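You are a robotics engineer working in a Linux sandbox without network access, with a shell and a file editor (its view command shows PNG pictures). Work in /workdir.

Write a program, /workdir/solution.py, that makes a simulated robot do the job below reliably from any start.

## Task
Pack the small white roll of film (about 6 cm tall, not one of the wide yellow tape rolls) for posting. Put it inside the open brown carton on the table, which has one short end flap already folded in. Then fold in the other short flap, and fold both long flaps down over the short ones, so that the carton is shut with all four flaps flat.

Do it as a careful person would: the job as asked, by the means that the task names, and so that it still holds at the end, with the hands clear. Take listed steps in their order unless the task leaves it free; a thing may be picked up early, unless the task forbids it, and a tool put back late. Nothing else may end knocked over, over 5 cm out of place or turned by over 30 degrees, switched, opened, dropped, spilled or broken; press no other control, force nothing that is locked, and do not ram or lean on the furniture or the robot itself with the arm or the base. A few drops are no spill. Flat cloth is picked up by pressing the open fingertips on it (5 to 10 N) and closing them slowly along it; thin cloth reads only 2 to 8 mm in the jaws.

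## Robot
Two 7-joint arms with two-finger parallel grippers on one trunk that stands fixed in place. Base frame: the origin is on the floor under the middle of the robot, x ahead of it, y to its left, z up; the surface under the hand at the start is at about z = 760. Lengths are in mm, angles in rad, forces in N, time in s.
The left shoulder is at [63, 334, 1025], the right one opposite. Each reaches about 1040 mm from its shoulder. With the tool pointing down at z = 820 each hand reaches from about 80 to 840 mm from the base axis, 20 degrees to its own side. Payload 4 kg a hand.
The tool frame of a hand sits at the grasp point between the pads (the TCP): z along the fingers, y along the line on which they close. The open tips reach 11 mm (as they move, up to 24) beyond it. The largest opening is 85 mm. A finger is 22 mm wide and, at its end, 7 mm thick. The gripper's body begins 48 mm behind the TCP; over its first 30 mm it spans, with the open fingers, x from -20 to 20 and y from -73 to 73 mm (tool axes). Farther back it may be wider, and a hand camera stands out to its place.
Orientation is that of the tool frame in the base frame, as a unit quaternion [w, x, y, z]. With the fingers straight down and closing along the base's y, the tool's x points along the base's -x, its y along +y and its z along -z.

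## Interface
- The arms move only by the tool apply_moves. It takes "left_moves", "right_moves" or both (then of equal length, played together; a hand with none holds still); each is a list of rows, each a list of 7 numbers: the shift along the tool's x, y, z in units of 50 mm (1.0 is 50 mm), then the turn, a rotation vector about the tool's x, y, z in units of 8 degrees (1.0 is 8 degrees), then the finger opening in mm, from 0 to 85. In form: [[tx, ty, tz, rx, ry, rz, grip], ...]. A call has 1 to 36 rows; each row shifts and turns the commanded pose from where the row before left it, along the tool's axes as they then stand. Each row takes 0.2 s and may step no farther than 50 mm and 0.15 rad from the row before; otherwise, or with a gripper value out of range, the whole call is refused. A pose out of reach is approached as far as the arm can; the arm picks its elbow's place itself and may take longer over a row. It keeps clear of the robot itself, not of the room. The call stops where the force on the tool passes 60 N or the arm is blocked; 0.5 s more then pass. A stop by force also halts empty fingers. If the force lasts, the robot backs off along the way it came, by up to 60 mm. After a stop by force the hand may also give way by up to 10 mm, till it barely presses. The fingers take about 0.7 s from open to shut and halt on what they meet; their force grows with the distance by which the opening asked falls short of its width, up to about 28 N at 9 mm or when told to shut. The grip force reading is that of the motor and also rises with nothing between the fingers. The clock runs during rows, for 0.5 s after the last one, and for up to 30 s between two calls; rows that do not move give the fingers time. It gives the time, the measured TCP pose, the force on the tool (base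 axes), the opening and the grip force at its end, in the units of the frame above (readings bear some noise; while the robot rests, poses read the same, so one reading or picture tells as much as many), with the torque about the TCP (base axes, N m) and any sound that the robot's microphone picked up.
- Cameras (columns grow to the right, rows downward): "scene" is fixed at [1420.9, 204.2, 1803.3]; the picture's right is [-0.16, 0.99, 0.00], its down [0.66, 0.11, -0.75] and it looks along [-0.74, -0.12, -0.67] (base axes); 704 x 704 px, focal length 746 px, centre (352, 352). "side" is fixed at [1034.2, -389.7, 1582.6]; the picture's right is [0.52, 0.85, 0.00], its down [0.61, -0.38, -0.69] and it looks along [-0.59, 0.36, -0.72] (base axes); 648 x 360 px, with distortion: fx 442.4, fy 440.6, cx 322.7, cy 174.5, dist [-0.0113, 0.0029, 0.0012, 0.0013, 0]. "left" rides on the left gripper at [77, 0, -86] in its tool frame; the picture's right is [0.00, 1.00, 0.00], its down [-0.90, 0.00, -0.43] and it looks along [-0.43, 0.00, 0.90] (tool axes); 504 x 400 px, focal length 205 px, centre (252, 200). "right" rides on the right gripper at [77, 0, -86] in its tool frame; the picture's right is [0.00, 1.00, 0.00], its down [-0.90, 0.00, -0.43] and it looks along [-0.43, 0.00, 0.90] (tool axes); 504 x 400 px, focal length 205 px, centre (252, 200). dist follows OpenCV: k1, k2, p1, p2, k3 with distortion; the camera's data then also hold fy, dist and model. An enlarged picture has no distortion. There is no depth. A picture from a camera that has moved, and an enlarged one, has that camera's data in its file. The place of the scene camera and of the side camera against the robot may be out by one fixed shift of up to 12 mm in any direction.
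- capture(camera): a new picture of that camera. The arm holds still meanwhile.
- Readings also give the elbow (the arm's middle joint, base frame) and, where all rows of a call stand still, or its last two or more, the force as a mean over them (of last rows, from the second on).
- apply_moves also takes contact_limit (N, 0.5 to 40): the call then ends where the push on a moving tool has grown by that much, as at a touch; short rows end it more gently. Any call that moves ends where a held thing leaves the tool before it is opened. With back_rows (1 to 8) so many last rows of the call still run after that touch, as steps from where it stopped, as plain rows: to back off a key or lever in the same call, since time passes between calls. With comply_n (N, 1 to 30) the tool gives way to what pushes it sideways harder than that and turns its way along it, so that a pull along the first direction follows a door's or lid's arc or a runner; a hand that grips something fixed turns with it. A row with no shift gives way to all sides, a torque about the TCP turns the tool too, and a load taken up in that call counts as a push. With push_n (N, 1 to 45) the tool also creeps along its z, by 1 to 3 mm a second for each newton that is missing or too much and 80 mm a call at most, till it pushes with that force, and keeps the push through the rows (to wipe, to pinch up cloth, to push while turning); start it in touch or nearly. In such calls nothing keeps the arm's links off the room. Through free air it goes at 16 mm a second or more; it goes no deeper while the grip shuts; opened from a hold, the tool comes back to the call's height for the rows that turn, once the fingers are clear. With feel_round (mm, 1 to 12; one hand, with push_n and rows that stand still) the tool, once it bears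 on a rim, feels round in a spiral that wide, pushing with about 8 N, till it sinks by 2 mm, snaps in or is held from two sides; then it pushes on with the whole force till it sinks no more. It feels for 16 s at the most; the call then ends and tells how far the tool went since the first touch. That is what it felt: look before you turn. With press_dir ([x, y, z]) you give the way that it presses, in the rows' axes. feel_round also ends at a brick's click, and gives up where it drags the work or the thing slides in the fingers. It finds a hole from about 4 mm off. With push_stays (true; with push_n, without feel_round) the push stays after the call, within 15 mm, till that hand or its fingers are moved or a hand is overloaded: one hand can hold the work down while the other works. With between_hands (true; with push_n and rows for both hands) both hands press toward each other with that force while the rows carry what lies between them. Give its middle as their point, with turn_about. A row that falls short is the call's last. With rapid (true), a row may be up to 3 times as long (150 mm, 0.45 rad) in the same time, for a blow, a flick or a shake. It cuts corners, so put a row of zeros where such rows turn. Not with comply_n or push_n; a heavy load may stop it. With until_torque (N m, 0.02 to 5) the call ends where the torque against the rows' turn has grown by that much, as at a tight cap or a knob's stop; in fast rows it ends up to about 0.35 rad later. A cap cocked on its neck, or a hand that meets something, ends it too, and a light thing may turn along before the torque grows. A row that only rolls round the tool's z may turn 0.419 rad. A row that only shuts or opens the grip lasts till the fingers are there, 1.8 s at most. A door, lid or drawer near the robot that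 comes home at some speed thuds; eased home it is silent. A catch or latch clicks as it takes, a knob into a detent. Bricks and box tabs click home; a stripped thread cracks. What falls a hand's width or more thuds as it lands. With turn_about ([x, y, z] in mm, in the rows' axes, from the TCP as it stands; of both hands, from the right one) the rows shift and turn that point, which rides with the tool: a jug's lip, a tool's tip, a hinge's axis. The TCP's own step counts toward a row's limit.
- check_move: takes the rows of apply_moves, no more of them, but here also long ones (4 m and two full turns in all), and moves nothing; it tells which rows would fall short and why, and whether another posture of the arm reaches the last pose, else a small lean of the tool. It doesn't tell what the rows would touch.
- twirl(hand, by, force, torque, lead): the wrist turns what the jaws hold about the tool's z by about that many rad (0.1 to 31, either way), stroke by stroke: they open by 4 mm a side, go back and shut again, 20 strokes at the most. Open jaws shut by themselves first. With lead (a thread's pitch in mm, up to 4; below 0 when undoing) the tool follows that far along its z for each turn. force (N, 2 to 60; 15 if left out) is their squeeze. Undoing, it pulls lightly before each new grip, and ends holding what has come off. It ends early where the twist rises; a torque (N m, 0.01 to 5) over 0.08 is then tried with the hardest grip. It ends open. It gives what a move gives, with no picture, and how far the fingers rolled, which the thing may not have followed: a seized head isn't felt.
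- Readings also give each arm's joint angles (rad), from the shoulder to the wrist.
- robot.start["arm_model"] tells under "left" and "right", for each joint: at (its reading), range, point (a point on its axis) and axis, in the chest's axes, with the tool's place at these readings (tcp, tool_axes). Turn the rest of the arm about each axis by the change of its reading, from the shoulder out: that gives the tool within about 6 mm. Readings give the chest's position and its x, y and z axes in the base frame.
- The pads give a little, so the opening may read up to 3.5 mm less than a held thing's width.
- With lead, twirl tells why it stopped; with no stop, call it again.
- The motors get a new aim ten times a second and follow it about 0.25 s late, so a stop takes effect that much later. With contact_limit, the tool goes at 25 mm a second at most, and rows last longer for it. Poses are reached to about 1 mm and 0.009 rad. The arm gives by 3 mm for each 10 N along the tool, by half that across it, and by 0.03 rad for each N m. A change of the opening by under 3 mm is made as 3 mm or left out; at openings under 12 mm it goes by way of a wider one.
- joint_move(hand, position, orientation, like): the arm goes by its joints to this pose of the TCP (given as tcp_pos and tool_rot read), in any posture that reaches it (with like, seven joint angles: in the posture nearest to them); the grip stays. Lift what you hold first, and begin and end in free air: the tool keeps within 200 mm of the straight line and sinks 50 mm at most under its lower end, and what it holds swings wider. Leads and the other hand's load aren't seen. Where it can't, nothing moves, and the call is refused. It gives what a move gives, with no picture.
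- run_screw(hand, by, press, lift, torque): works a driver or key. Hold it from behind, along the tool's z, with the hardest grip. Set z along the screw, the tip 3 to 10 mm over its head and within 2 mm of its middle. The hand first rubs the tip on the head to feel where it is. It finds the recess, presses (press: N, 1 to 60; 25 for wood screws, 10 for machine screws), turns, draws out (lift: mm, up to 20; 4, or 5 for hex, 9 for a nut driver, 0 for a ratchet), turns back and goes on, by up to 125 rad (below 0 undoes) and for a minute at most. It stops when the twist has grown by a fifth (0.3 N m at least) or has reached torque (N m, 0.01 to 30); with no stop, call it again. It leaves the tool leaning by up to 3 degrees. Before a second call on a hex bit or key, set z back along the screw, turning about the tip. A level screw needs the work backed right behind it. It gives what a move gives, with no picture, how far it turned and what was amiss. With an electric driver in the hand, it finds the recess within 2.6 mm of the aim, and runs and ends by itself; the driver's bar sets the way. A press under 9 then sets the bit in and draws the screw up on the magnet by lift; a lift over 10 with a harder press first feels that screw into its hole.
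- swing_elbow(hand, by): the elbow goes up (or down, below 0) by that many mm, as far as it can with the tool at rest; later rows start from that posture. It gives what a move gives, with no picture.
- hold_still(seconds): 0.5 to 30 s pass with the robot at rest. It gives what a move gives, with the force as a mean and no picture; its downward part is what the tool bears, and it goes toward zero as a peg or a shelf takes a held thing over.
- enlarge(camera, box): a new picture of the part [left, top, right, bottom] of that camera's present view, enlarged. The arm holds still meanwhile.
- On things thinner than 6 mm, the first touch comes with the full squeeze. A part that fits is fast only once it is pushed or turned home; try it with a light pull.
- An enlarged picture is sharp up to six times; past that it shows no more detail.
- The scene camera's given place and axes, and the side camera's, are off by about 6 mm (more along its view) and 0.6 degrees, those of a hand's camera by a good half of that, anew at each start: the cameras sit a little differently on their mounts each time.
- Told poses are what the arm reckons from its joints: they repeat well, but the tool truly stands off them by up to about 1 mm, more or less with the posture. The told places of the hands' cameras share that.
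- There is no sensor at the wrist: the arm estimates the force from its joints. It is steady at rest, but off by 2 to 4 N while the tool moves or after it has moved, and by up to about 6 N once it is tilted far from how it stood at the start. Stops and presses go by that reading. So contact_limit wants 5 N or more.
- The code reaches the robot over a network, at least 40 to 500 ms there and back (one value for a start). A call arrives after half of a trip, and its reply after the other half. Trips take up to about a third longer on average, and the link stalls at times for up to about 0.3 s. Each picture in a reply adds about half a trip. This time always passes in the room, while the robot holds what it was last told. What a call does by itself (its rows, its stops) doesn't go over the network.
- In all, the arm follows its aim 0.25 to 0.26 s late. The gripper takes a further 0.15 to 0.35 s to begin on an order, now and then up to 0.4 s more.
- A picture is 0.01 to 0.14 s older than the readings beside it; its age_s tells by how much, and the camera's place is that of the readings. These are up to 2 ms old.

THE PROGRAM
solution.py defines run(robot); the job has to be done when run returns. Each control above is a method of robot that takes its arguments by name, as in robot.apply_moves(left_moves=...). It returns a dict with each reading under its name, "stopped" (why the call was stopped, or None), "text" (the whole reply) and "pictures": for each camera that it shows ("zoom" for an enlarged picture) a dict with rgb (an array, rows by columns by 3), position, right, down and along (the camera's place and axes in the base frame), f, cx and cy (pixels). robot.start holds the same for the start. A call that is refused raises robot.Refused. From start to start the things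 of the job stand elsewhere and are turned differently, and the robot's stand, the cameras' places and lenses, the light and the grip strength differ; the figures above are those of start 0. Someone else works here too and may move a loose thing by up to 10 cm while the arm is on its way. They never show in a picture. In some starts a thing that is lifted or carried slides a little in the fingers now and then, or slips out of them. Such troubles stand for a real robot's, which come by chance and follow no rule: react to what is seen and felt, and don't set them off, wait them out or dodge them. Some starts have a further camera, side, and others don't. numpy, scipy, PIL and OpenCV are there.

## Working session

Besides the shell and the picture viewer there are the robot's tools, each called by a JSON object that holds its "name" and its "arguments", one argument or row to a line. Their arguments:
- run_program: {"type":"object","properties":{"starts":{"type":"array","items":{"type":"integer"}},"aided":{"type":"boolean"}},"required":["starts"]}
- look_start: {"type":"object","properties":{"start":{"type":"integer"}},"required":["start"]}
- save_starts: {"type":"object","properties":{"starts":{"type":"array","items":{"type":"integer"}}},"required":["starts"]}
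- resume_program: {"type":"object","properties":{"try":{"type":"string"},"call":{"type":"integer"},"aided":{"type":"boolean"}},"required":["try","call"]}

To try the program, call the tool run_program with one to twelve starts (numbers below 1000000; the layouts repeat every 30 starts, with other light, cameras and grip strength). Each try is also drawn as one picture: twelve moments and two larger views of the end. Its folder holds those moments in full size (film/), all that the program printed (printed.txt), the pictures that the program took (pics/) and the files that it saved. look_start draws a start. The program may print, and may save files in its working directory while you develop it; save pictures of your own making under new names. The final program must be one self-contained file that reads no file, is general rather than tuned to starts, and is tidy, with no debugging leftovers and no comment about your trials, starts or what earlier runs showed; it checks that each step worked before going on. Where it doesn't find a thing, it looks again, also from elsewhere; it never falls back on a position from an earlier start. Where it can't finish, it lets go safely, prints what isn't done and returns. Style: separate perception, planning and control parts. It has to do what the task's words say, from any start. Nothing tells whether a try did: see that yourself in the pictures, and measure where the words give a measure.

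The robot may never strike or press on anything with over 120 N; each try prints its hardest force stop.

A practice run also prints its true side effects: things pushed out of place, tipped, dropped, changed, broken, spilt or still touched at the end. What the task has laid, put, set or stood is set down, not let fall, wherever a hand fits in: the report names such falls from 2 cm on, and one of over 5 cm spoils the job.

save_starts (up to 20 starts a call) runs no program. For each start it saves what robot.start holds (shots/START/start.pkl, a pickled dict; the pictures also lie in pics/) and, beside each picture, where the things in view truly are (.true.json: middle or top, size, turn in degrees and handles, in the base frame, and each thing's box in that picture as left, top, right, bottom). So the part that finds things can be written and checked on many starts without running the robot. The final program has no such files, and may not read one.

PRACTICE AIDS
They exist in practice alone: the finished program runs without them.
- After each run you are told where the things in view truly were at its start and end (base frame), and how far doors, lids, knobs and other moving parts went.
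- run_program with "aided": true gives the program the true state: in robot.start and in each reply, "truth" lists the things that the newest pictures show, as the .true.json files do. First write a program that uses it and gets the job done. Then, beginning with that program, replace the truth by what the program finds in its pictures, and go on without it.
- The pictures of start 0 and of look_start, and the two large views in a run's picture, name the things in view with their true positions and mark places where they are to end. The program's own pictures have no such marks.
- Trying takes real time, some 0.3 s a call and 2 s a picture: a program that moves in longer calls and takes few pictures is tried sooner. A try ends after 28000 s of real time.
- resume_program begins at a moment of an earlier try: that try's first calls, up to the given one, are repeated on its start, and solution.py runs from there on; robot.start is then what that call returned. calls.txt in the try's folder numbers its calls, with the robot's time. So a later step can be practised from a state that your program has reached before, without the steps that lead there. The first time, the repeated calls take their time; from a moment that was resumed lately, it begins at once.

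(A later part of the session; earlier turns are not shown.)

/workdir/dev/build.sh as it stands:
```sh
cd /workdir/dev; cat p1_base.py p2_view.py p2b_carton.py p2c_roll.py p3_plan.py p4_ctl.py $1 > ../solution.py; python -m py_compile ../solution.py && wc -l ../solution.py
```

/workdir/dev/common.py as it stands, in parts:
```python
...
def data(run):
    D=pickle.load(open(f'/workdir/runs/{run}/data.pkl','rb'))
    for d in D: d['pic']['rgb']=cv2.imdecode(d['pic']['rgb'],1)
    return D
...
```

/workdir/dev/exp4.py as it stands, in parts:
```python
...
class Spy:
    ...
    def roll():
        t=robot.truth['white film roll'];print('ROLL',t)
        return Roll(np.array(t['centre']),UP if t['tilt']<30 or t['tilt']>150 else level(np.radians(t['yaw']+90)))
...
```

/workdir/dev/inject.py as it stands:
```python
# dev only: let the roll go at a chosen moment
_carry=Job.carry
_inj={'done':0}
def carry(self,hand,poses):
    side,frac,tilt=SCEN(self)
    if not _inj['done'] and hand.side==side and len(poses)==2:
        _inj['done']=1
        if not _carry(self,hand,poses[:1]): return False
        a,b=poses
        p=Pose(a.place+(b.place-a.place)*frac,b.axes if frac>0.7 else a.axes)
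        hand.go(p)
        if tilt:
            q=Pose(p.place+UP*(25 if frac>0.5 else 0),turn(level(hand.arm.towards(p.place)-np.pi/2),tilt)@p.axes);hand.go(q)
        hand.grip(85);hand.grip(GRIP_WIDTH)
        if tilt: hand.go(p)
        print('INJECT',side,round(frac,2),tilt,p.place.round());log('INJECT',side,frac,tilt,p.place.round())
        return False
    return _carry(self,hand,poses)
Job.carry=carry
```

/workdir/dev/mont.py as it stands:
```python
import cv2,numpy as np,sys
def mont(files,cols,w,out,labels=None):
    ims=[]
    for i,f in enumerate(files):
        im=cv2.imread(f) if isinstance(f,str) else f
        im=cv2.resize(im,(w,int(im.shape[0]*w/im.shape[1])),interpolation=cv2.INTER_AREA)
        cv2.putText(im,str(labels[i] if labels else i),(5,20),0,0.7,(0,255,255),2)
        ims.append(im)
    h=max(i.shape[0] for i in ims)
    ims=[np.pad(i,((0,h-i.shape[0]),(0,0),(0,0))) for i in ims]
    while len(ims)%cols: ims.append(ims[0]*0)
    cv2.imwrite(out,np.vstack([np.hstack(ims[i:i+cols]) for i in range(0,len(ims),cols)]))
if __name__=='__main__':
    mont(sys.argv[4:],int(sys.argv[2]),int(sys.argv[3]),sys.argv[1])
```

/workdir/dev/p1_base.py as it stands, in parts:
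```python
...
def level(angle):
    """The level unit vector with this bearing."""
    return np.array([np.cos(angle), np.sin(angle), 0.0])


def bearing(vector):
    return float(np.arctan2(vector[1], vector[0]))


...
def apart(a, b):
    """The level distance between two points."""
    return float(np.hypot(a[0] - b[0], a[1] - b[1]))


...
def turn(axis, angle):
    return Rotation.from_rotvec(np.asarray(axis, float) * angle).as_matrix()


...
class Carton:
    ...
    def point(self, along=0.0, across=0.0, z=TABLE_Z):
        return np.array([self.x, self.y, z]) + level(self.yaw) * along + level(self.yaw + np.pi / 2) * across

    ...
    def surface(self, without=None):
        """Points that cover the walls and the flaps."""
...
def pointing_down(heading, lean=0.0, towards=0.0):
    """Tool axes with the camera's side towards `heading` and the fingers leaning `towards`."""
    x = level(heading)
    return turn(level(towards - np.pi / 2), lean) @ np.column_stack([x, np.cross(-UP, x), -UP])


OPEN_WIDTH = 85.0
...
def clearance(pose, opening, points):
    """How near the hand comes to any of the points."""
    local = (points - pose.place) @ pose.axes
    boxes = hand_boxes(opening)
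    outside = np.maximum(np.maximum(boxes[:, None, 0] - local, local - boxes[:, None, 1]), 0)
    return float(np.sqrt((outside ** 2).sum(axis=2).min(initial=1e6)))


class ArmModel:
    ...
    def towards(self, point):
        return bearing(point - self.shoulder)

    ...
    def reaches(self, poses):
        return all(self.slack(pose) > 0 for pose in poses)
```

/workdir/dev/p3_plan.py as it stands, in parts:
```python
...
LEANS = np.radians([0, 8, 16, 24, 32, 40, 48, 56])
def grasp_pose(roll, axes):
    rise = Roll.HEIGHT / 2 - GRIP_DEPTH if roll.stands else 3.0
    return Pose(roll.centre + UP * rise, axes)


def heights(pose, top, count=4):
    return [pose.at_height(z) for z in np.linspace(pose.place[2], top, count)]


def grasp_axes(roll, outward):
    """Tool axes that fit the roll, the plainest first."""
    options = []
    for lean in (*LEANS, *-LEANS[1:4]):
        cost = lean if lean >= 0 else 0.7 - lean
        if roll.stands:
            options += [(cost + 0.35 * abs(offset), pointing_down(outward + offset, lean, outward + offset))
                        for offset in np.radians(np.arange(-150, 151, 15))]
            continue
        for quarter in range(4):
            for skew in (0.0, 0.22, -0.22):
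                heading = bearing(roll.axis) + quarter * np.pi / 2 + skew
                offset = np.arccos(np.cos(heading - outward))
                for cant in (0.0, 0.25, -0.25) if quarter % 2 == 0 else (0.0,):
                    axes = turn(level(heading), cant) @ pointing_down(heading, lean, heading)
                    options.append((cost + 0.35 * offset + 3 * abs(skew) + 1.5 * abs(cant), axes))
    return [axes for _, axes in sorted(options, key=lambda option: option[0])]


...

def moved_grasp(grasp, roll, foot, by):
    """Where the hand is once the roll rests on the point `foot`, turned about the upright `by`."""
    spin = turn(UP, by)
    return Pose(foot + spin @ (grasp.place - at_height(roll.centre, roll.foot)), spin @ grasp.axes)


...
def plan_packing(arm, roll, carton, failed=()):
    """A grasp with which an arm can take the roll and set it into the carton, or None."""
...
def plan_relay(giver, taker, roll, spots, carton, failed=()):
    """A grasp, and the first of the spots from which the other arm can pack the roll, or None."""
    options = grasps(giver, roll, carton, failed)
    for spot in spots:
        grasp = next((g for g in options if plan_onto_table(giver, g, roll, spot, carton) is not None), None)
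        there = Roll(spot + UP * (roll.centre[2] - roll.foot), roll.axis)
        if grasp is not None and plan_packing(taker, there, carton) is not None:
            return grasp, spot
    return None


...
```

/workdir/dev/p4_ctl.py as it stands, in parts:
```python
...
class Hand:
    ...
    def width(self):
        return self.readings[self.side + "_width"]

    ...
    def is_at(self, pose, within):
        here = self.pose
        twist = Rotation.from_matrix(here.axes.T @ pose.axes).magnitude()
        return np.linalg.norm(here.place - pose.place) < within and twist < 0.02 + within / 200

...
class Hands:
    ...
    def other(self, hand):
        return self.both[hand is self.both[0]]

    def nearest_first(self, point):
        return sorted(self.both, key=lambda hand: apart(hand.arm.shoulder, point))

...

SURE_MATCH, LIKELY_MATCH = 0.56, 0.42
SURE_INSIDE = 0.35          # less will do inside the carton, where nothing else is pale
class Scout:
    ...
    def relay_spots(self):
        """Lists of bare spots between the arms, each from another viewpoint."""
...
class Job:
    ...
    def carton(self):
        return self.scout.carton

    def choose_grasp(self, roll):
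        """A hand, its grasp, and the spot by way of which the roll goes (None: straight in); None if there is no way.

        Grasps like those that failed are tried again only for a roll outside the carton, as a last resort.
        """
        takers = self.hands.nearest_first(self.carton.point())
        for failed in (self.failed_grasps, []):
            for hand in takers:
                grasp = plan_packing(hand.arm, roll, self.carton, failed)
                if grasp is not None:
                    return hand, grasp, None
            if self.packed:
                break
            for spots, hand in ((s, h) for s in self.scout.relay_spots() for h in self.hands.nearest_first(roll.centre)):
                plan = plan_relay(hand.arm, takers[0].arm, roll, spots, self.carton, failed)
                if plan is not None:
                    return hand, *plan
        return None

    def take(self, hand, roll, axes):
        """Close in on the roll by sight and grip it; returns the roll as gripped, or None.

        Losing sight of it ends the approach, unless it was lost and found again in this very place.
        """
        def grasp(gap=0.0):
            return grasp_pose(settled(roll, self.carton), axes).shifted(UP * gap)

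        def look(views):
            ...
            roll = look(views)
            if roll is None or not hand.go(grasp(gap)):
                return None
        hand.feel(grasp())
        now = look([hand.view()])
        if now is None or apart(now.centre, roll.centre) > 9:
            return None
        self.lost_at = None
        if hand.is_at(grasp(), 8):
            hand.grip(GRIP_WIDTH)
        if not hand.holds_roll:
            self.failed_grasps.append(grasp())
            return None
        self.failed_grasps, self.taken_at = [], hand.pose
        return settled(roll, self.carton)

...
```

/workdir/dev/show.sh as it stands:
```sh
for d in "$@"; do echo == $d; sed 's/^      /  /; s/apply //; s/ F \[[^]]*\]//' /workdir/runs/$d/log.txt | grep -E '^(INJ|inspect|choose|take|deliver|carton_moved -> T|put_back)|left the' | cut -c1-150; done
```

```bash
cd /workdir/runs; sh ../dev/show.sh 014_start60 014_start66 014_start70 014_start71 014_start74 | grep -vE '^(take -> Roll)'; sh ../dev/show.sh 014_start77 | head -40;  awk '/^choose_grasp/{n++} n==2||n==3' 014_start77/log.txt | grep -A16 '^choose' | sed 's/^      /  /; s/apply //' | cut -c1-170
```

```text
== 014_start60
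inspect -> [0.79, Roll[679.4 410.8 799. ]S] (1.5s)
choose_grasp -> [left, Pose[679. 411. 807.]lean16, None] (0.2s)
INJECT left 0.0 0 [ 679.  411. 1057.]
deliver -> False (0.1s)
inspect -> [0.58, Roll[695.6 563.7 812.6]L113] (3.0s)
choose_grasp -> [left, Pose[696. 564. 816.]lean24, None] (0.4s)
deliver -> True (0.4s)
inspect -> [0.70, Roll[ 407.9 -284.2  794.1]L28] (1.0s)
== 014_start66
inspect -> [0.78, Roll[828.2 214.3 786.5]S] (1.5s)
choose_grasp -> [left, Pose[828. 214. 807.]lean24, [520. -70. 760.]] (0.7s)
INJECT left 0.3 0.7 [737. 130. 917.]
deliver -> False (0.0s)
inspect -> [0.68, Roll[837.7 149.3 779.5]L33] (2.1s)
choose_grasp -> [left, Pose[838. 149. 793.]lean40, [520. -70. 760.]] (1.7s)
deliver -> True (0.0s)
inspect -> [0.60, Roll[520.7 -71.7 791.2]L97] (3.1s)
choose_grasp -> [right, Pose[521. -72. 793.]lean16, None] (0.8s)
deliver -> True (0.6s)
inspect -> [0.80, Roll[ 638.1 -348.7  788.7]L109] (0.7s)
== 014_start70
inspect -> [0.79, Roll[827.9 217.5 792.4]S] (1.4s)
choose_grasp -> [left, Pose[828. 217. 807.]lean24, [515. -60. 760.]] (0.7s)
  31 81.6 left [827.4, 217.7, 887.8] w 40.3 0.2 ([830.0, 220.0, 792.0], 0) stopped in row 5 (left hand): the held thing left the tool; the comman 
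deliver -> False (0.0s)
inspect -> [0.78, Roll[829.5 222.4 791.9]S] (2.6s)
choose_grasp -> [left, Pose[829. 222. 807.]lean24, [515. -60. 760.]] (0.8s)
deliver -> True (0.1s)
inspect -> [0.69, Roll[513.3 -58.8 802.1]S] (2.6s)
choose_grasp -> [right, Pose[513. -59. 807.]lean0, None] (0.3s)
  87 194.8 right [514.1, -56.8, 931.9] w 40.3 0.1 ([505.0, -50.0, 799.0], 0) stopped in row 6 (right hand): the held thing left the tool; the comma 
deliver -> False (0.3s)
inspect -> [0.68, Roll[500.1 -47.1 804.4]S] (2.8s)
choose_grasp -> [right, Pose[500. -47. 807.]lean0, None] (0.3s)
deliver -> True (0.3s)
inspect -> [0.62, Roll[ 501.2 -290.4  804.2]S] (0.5s)
== 014_start71
inspect -> [0.79, Roll[832.6 264.1 796.6]S] (1.4s)
choose_grasp -> [left, Pose[833. 264. 807.]lean24, [ 645. -150.  760.]] (0.4s)
INJECT left 0.3 0.7 [776. 141. 917.]
deliver -> False (0.0s)
inspect -> [0.70, Roll[862.5  97.6 792.6]L150] (3.0s)
choose_grasp -> [left, Pose[862.  98. 793.]lean32, [ 645. -145.  760.]] (0.9s)
deliver -> True (0.0s)
inspect -> [0.58, Roll[ 646.5 -144.6  784.6]L140] (2.6s)
choose_grasp -> [right, Pose[ 647. -145.  793.]lean0, None] (0.2s)
deliver -> True (0.5s)
inspect -> [0.74, Roll[ 511.7 -566.7  792.3]L138] (0.7s)
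== 014_start74
inspect -> [0.80, Roll[828.7 264.9 795.2]S] (1.7s)
choose_grasp -> [left, Pose[829. 265. 807.]lean24, [ 640. -150.  760.]] (0.4s)
INJECT left 0.4 0 [752.  99. 916.]
deliver -> False (0.0s)
inspect -> [0.63, Roll[779.7  71.2 791.8]L126] (2.8s)
choose_grasp -> [left, Pose[780.  71. 793.]lean24, [ 640. -150.  760.]] (1.0s)
deliver -> True (0.0s)
inspect -> [0.54, Roll[ 637.7 -148.9  789.1]L139] (3.6s)
inspect -> [0.34, Roll[644.1 -63.1 761.5]L85] (1.7s)
inspect -> [0.13, Roll[922.5  42.7 777.4]L160] (1.2s)
inspect -> [0.00, None] (0.1s)
inspect -> [0.00, None] (0.5s)
inspect -> [0.00, None] (0.8s)
inspect -> [0.52, Roll[ 638.3 -146.4  791.5]L139] (1.4s)
choose_grasp -> [right, Pose[ 638. -149.  793.]lean0, None] (0.2s)
deliver -> True (0.4s)
inspect -> [0.79, Roll[ 507.3 -526.1  796.8]L85] (0.7s)
== 014_start77
inspect -> [0.77, Roll[677.2 417.3 789.5]S] (1.7s)
choose_grasp -> [left, Pose[677. 417. 807.]lean16, [600. -60. 760.]] (0.5s)
take -> Roll[676.3 416.9 792. ]S (0.7s)
INJECT left 0.2 0.7 [661. 322. 917.]
deliver -> False (0.0s)
inspect -> [0.53, Roll[640.4 315.3 785.9]L14] (2.5s)
inspect -> [0.34, Roll[ 855.4 -246.   778.2]L82] (1.9s)
inspect -> [0.26, Roll[ 867.3 -240.1  785.9]L3] (2.1s)
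inspect -> [0.27, Roll[ 942.  -340.   787.5]L85] (2.1s)
inspect -> [0.00, None] (0.1s)
inspect -> [0.19, Roll[742.8 466.8 783.5]L85] (1.5s)
choose_grasp -> [right, Pose[640. 315. 793.]lean40, None] (0.6s)
take -> None (0.6s)
inspect -> [0.61, Roll[640.  316.3 786.9]L17] (2.5s)
choose_grasp -> [left, Pose[640. 316. 793.]lean16, [605. -60. 760.]] (0.9s)
take -> None (0.6s)
inspect -> [0.58, Roll[640.  316.3 786.9]L15] (2.1s)
choose_grasp -> [right, Pose[640. 316. 793.]lean40, None] (1.1s)
take -> None (0.7s)
inspect -> [0.58, Roll[640.4 315.8 786.2]L14] (2.8s)
choose_grasp -> [right, Pose[640. 316. 793.]lean40, None] (1.3s)
take -> None (0.7s)
inspect -> [0.59, Roll[640.7 316.  785.5]L14] (2.7s)
choose_grasp -> [right, Pose[641. 316. 793.]lean40, None] (1.2s)
take -> None (0.8s)
inspect -> [0.57, Roll[640.2 316.5 786. ]L16] (3.2s)
choose_grasp -> [right, Pose[640. 316. 793.]lean40, None] (1.3s)
take -> None (0.5s)
inspect -> [0.57, Roll[640.4 315.7 786.2]L14] (2.4s)
choose_grasp -> [right, Pose[640. 316. 793.]lean40, None] (1.2s)
take -> None (0.6s)
inspect -> [0.59, Roll[639.8 316.2 788.1]L16] (2.8s)
choose_grasp -> [right, Pose[640. 316. 793.]lean40, None] (1.1s)
take -> None (0.7s)
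inspect -> [0.54, Roll[640.1 316.4 787.1]L17] (2.9s)
inspect -> [0.33, Roll[ 855.5 -246.1  778.9]L83] (2.2s)
inspect -> [0.27, Roll[ 866.  -238.4  799.6]L2] (2.2s)
inspect -> [0.30, Roll[ 997.1 -329.5  795.3]L91] (2.1s)
inspect -> [0.00, None] (0.1s)
choose_grasp -> [right, Pose[640. 315. 793.]lean40, None] (0.6s)
  106 joint 266.0 right [536.9, 199.9, 1076.3] w 85.1 0.1 F [0.5, 1.1, 0.3] ([641.0, 313.0, 789.0], 91)  
  107 268.4 right [640.6, 315.5, 963.1] w 85.1 0.0 F [0.0, 1.6, 0.1] ([641.0, 313.0, 789.0], 91)  
  108 269.9 right [640.6, 315.4, 963.1] w 85.1 0.0 F [-0.1, 1.4, 0.8] ([641.0, 313.0, 789.0], 91)  
  109 pic right 41 ([641.0, 313.0, 789.0], 91, -74.0)
track_roll -> Roll[641.7 313.8 786.3]L14 (0.2s)
  110 272.3 right [642.0, 314.4, 857.8] w 85.1 0.0 F [0.5, 0.6, 1.5] ([641.0, 313.0, 789.0], 91)  
  111 pic right 42 ([641.0, 313.0, 789.0], 91, -74.0)
track_roll -> Roll[641.7 313.8 785. ]L14 (0.1s)
  112 274.4 right [641.4, 313.5, 848.3] w 85.1 0.0 F [-0.3, 1.2, 0.9] ([641.0, 313.0, 789.0], 91)  
  113 277.3 right [643.1, 313.9, 817.2] w 85.1 0.1 F [0.7, 0.6, 2.1] ([641.0, 313.0, 789.0], 91) stopped in row 10 (right hand): the force on the tool changed by as mu 
  114 279.6 right [643.0, 314.5, 816.5] w 85.1 0.0 F [1.8, 0.4, 2.2] ([641.0, 313.0, 789.0], 91) stopped in row 6 (right hand): the force on the tool changed by as muc 
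  115 pic right 43 ([641.0, 313.0, 789.0], 91, -74.0)
track_roll -> Roll[641.7 313.5 784.5]L14 (0.2s)
take -> None (0.6s)
  116 281.9 right [642.0, 313.8, 816.8] w 85.1 0.0 F [1.4, 0.4, 1.5] ([641.0, 313.0, 789.0], 91)  
  117 284.1 right [641.9, 313.7, 1006.5] w 85.1 0.1 F [-0.3, 0.5, 0.3] ([641.0, 313.0, 789.0], 91)  
--
choose_grasp -> [left, Pose[640. 316. 793.]lean16, [605. -60. 760.]] (0.9s)
  128 joint 318.0 right [283.7, -612.2, 1179.7] w 85.1 0.1 F [1.2, 0.8, 0.2] ([641.0, 313.0, 789.0], 91)  
  129 joint 323.1 left [640.3, 315.6, 1079.2] w 85.1 0.0 F [-1.0, 2.5, 0.3] ([641.0, 313.0, 789.0], 91)  
  130 324.8 left [640.3, 316.2, 963.3] w 85.1 0.1 F [-1.8, -0.9, -0.3] ([641.0, 313.0, 789.0], 91)  
  131 326.4 left [640.3, 316.3, 963.6] w 85.1 0.2 F [-1.8, -0.8, -0.5] ([641.0, 313.0, 789.0], 91)  
  132 pic left 47 ([641.0, 313.0, 789.0], 91, -74.0)
track_roll -> Roll[642.8 313.5 788. ]L16 (0.1s)
  133 328.8 left [643.1, 312.8, 858.2] w 85.1 0.1 F [-1.8, -1.2, -0.4] ([641.0, 313.0, 789.0], 91)  
  134 pic left 48 ([641.0, 313.0, 789.0], 91, -74.0)
track_roll -> Roll[642.6 313.8 787.3]L16 (0.2s)
  135 330.8 left [642.4, 314.1, 847.5] w 85.1 0.2 F [-0.6, 0.8, 0.1] ([641.0, 313.0, 789.0], 91)  
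  136 333.1 left [642.7, 314.5, 818.7] w 85.1 0.0 F [-0.7, -1.5, 0.7] ([641.0, 313.0, 789.0], 91) stopped in row 8 (left hand): the force on the tool changed by as much 
  137 336.0 left [643.1, 314.3, 808.5] w 85.1 0.0 F [0.0, -0.8, 1.5] ([641.0, 313.0, 789.0], 91) stopped in row 10 (left hand): the force on the tool changed by as muc 
  138 337.9 left [643.1, 314.1, 808.0] w 85.1 0.1 F [0.3, -0.5, 0.7] ([641.0, 313.0, 789.0], 91) stopped in row 5 (left hand): the force on the tool changed by as much 
  139 pic left 49 ([641.0, 313.0, 789.0], 91, -74.0)
track_roll -> Roll[641.9 314.6 786.7]L17 (0.1s)
take -> None (0.6s)
```

```bash
cd /workdir/dev; python - <<'E'
from common import *
D=data('014_start77')
sel=[41,42,43,47,48,49]
mont([D[i]['pic']['rgb'][...,::-1].copy() for i in sel],3,504,'a.png',sel)
E
grep -E '^choose' ../runs/014_start77/log.txt | cut -c1-100; grep -E 'stopped in' ../runs/014_start77/log.txt | sed 's/^      /  /; s/apply //' | cut -c1-90 | tail -22
```

```text
choose_grasp -> [left, Pose[677. 417. 807.]lean16, [600. -60. 760.]] (0.5s)
choose_grasp -> [right, Pose[640. 315. 793.]lean40, None] (0.6s)
choose_grasp -> [left, Pose[640. 316. 793.]lean16, [605. -60. 760.]] (0.9s)
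choose_grasp -> [right, Pose[640. 316. 793.]lean40, None] (1.1s)
choose_grasp -> [right, Pose[640. 316. 793.]lean40, None] (1.3s)
choose_grasp -> [right, Pose[641. 316. 793.]lean40, None] (1.2s)
choose_grasp -> [right, Pose[640. 316. 793.]lean40, None] (1.3s)
choose_grasp -> [right, Pose[640. 316. 793.]lean40, None] (1.2s)
choose_grasp -> [right, Pose[640. 316. 793.]lean40, None] (1.1s)
choose_grasp -> [right, Pose[640. 316. 793.]lean40, None] (1.1s)
choose_grasp -> [right, Pose[640. 317. 793.]lean40, None] (1.3s)
choose_grasp -> [right, Pose[640. 315. 793.]lean40, None] (1.5s)
choose_grasp -> [right, Pose[640. 317. 793.]lean40, None] (1.3s)
choose_grasp -> [right, Pose[640. 316. 793.]lean40, None] (0.9s)
choose_grasp -> [right, Pose[640. 316. 793.]lean40, None] (1.2s)
choose_grasp -> [right, Pose[640. 315. 793.]lean40, None] (1.1s)
  220 544.8 right [642.2, 315.0, 811.5] w 85.1 0.1 F [-0.1, 1.5, 2.0] ([641.0, 313.0, 789.
  221 546.8 right [642.0, 314.1, 811.1] w 85.1 0.2 F [0.9, 1.1, 2.1] ([641.0, 313.0, 789.0
  248 617.7 right [642.6, 314.1, 811.3] w 85.1 0.1 F [1.0, 1.1, 2.5] ([641.0, 313.0, 789.0
  249 620.0 right [641.8, 314.2, 810.2] w 85.1 0.1 F [1.6, 1.2, 2.6] ([641.0, 313.0, 789.0
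  276 688.4 right [641.4, 313.6, 812.1] w 85.1 0.5 F [-0.8, 0.0, 1.3] ([641.0, 313.0, 789.
  277 690.5 right [641.6, 314.5, 811.4] w 85.1 0.2 F [-1.1, -0.3, 2.5] ([641.0, 313.0, 789
  304 760.4 right [642.5, 314.7, 810.8] w 85.1 0.1 F [-0.8, 0.2, 2.8] ([641.0, 313.0, 789.
  305 762.7 right [641.6, 314.0, 810.9] w 85.1 0.3 F [-0.3, -0.1, 3.1] ([641.0, 313.0, 789
  386 958.3 right [642.4, 314.5, 811.5] w 85.1 0.4 F [0.6, -0.2, 1.6] ([641.0, 313.0, 789.
  387 960.5 right [642.1, 314.5, 811.1] w 85.1 0.0 F [0.5, -0.7, 2.0] ([641.0, 313.0, 789.
  414 1029.8 right [641.8, 314.0, 810.7] w 85.1 0.5 F [0.1, 0.6, 2.5] ([641.0, 313.0, 789.
  415 1032.0 right [641.3, 313.6, 810.3] w 85.1 0.4 F [0.0, -0.2, 3.2] ([641.0, 313.0, 789
  502 1246.3 right [641.2, 314.6, 812.6] w 85.1 0.0 F [-0.8, 0.2, 1.8] ([641.0, 313.0, 789
  503 1248.3 right [642.3, 313.9, 812.9] w 85.1 0.2 F [-0.6, -1.3, 2.9] ([641.0, 313.0, 78
  530 1318.2 right [641.5, 314.1, 811.9] w 85.1 0.0 F [0.1, 0.3, 0.6] ([641.0, 313.0, 789.
  531 1320.2 right [641.7, 313.4, 810.9] w 85.1 0.1 F [1.2, 1.1, 2.0] ([641.0, 313.0, 789.
  558 1390.3 right [641.3, 314.1, 812.4] w 85.1 0.1 F [-0.1, -0.1, 1.1] ([641.0, 313.0, 78
  559 1392.5 right [641.6, 313.2, 811.6] w 85.1 0.2 F [-0.9, -1.0, 3.3] ([641.0, 313.0, 78
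  586 1461.3 right [642.5, 314.9, 810.7] w 85.1 0.0 F [0.8, 0.8, 1.7] ([641.0, 313.0, 789.
  587 1463.6 right [642.3, 314.2, 810.8] w 85.1 0.4 F [1.1, 1.2, 3.0] ([641.0, 313.0, 789.
  614 1533.5 right [642.0, 314.5, 812.5] w 85.1 0.5 F [-0.9, 0.1, 0.3] ([641.0, 313.0, 789
  615 1535.6 right [642.1, 313.7, 812.1] w 85.1 0.3 F [-1.7, -0.1, 1.2] ([641.0, 313.0, 78
```

View /workdir/dev/a.png

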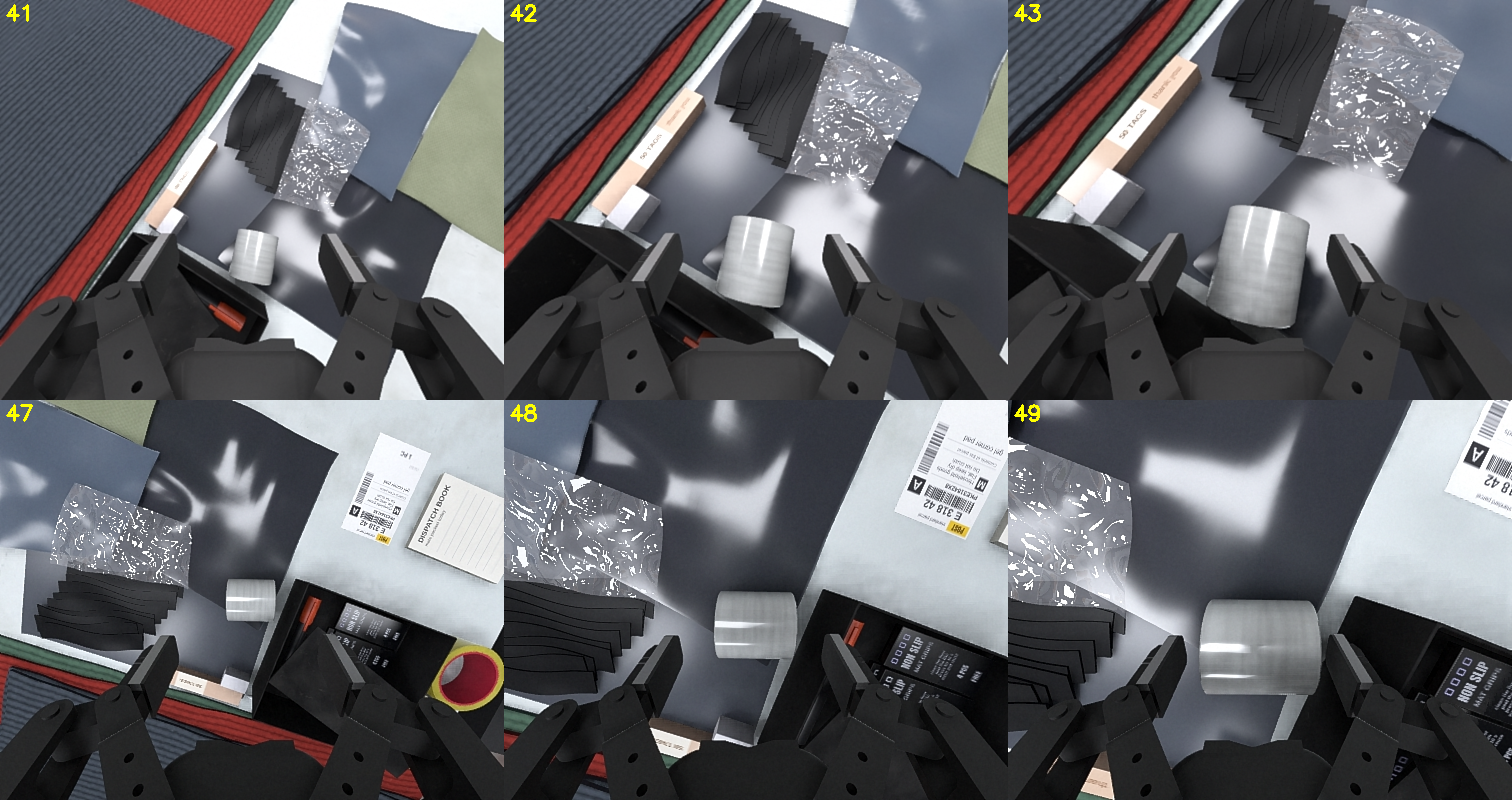

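```bash
cd /workdir/dev; python - <<'E'
s=open('p3_plan.py').read()
a=s.index('def grasp_axes');b=s.index('def moved_grasp')
s=s[:a]+'''def spare_depth(roll, axes):
    """How far short of its grasp the hand may stop with the fingertips still on the roll's full width."""
    return 18.0 if roll.stands or abs(axes[:, 1] @ roll.axis) > 0.7 else 8.0


def grasp_options(roll, outward):
    """Tool axes that fit the roll, each with a cost that grows the more it leans and turns."""
    for lean in (*LEANS, *-LEANS[1:4]):
        cost = lean if lean >= 0 else 0.7 - lean
        if roll.stands:
            for offset in np.radians(np.arange(-150, 151, 15)):
                yield cost + 0.35 * abs(offset), pointing_down(outward + offset, lean, outward + offset)
            continue
        for quarter, skew in product(range(4), (0.0, 0.22, -0.22)):
            heading = bearing(roll.axis) + quarter * np.pi / 2 + skew
            offset = np.arccos(np.cos(heading - outward))
            for cant in (0.0, 0.25, -0.25) if quarter % 2 == 0 else (0.0,):
                axes = turn(level(heading), cant) @ pointing_down(heading, lean, heading)
                yield cost + 0.35 * offset + 3 * abs(skew) + 1.5 * abs(cant), axes


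def grasp_axes(roll, outward, failed):
    """Tool axes that fit the roll; the plainest, and those least like the `failed` grasps, first."""
    ranked = []
    for cost, axes in grasp_options(roll, outward):
        alike = [other for other in failed if abs(axes[:, 1] @ other.axes[:, 1]) > 0.85]
        if all(axes[:, 2] @ other.axes[:, 2] < 0.975 for other in alike):
            ranked.append((cost + 0.6 * len(alike), axes))
    return [axes for _, axes in sorted(ranked, key=lambda option: option[0])]


def grasps(arm, roll, carton, failed=(), count=12):
    """Grasps that an arm can make on the roll; those that come close to the carton last."""
    obstacles = carton.surface()
    obstacles = obstacles[np.linalg.norm(obstacles - roll.centre, axis=1) < 400]
    roomy, tight = [], []
    for axes in grasp_axes(roll, arm.towards(roll.centre), failed):
        grasp = grasp_pose(roll, axes)
        way = heights(grasp, grasp.place[2] + 180, 6)
        if arm.reaches(way[::5]):
            room = min(clearance(pose, OPEN_WIDTH, obstacles) for pose in way)
            (roomy if room > 12 else tight).append((room, grasp))
        if len(roomy) == count:
            break
    tight.sort(key=lambda option: -option[0])
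    return [grasp for room, grasp in roomy + tight if room > 0][:count]


'''+s[b:]
open('p3_plan.py','w').write(s)

s=open('p4_ctl.py').read()
s=s.replace("SURE_MATCH, LIKELY_MATCH = 0.56, 0.42","SURE_MATCH, LIKELY_MATCH = 0.5, 0.42")
a=s.index('    def choose_grasp');b=s.index('    def take(')
s=s[:a]+'''    def choose_grasp(self, roll):
        """A hand, its grasp, and the spot by way of which the roll goes (None: straight in); None if there is no way.

        Straight in comes first; but once a grasp has failed, the nearest hand does, as it comes down most steeply.
        """
        failed = [grasp for grasp in self.failed_grasps if apart(grasp.place, roll.centre) < 30]
        packers, nearest = self.hands.nearest_first(self.carton.point()), self.hands.nearest_first(roll.centre)
        ways = [(hand, True) for hand in packers] + [(hand, False) for hand in nearest if not self.packed]
        for hand, straight in sorted(ways, key=lambda way: bool(failed) and way[0] is not nearest[0]):
            if straight:
                plans = [(plan_packing(hand.arm, roll, self.carton, failed), None)]
            else:
                plans = (plan_relay(hand.arm, packers[0].arm, roll, spots, self.carton, failed)
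                         for spots in self.scout.relay_spots())
            for grasp, spot in plans:
                if grasp is not None:
                    return hand, grasp, spot
        return None

'''+s[b:]
s=s.replace("if hand.is_at(grasp(), 8):","if hand.is_at(grasp(), spare_depth(roll, axes)):")
s=s.replace("self.failed_grasps, self.taken_at = [], hand.pose","self.taken_at = hand.pose")
open('p4_ctl.py','w').write(s)
s=open('p3_plan.py').read()
s=s.replace('''from which the other arm can pack the roll, or None."""''','''from which the taker can pack the roll; else None for both."""''')
s=s.replace('''            return grasp, spot
    return None
''','''            return grasp, spot
    return None, None
''')
open('p3_plan.py','w').write(s)
E
cat > scen.py <<'E'
def SCEN(job):
    k=int(job.robot.start['pictures']['scene']['rgb'].sum())
    return 'left',(0.2,0.2,0.3,0.4,0.3,0.5)[k%6],(0,0.7)[k//6%2]
E
cat > scen77.py <<'E'
def SCEN(job):
    k=int(job.robot.start['pictures']['scene']['rgb'].sum())
    return 'left',(0.1,0.2,0.3,0.4,0.55,0.3)[k%6],(0,0.7)[k//6%2]
E
sh build.sh "spy.py inject.py scen77.py"
```

```text
1371 ../solution.py
```

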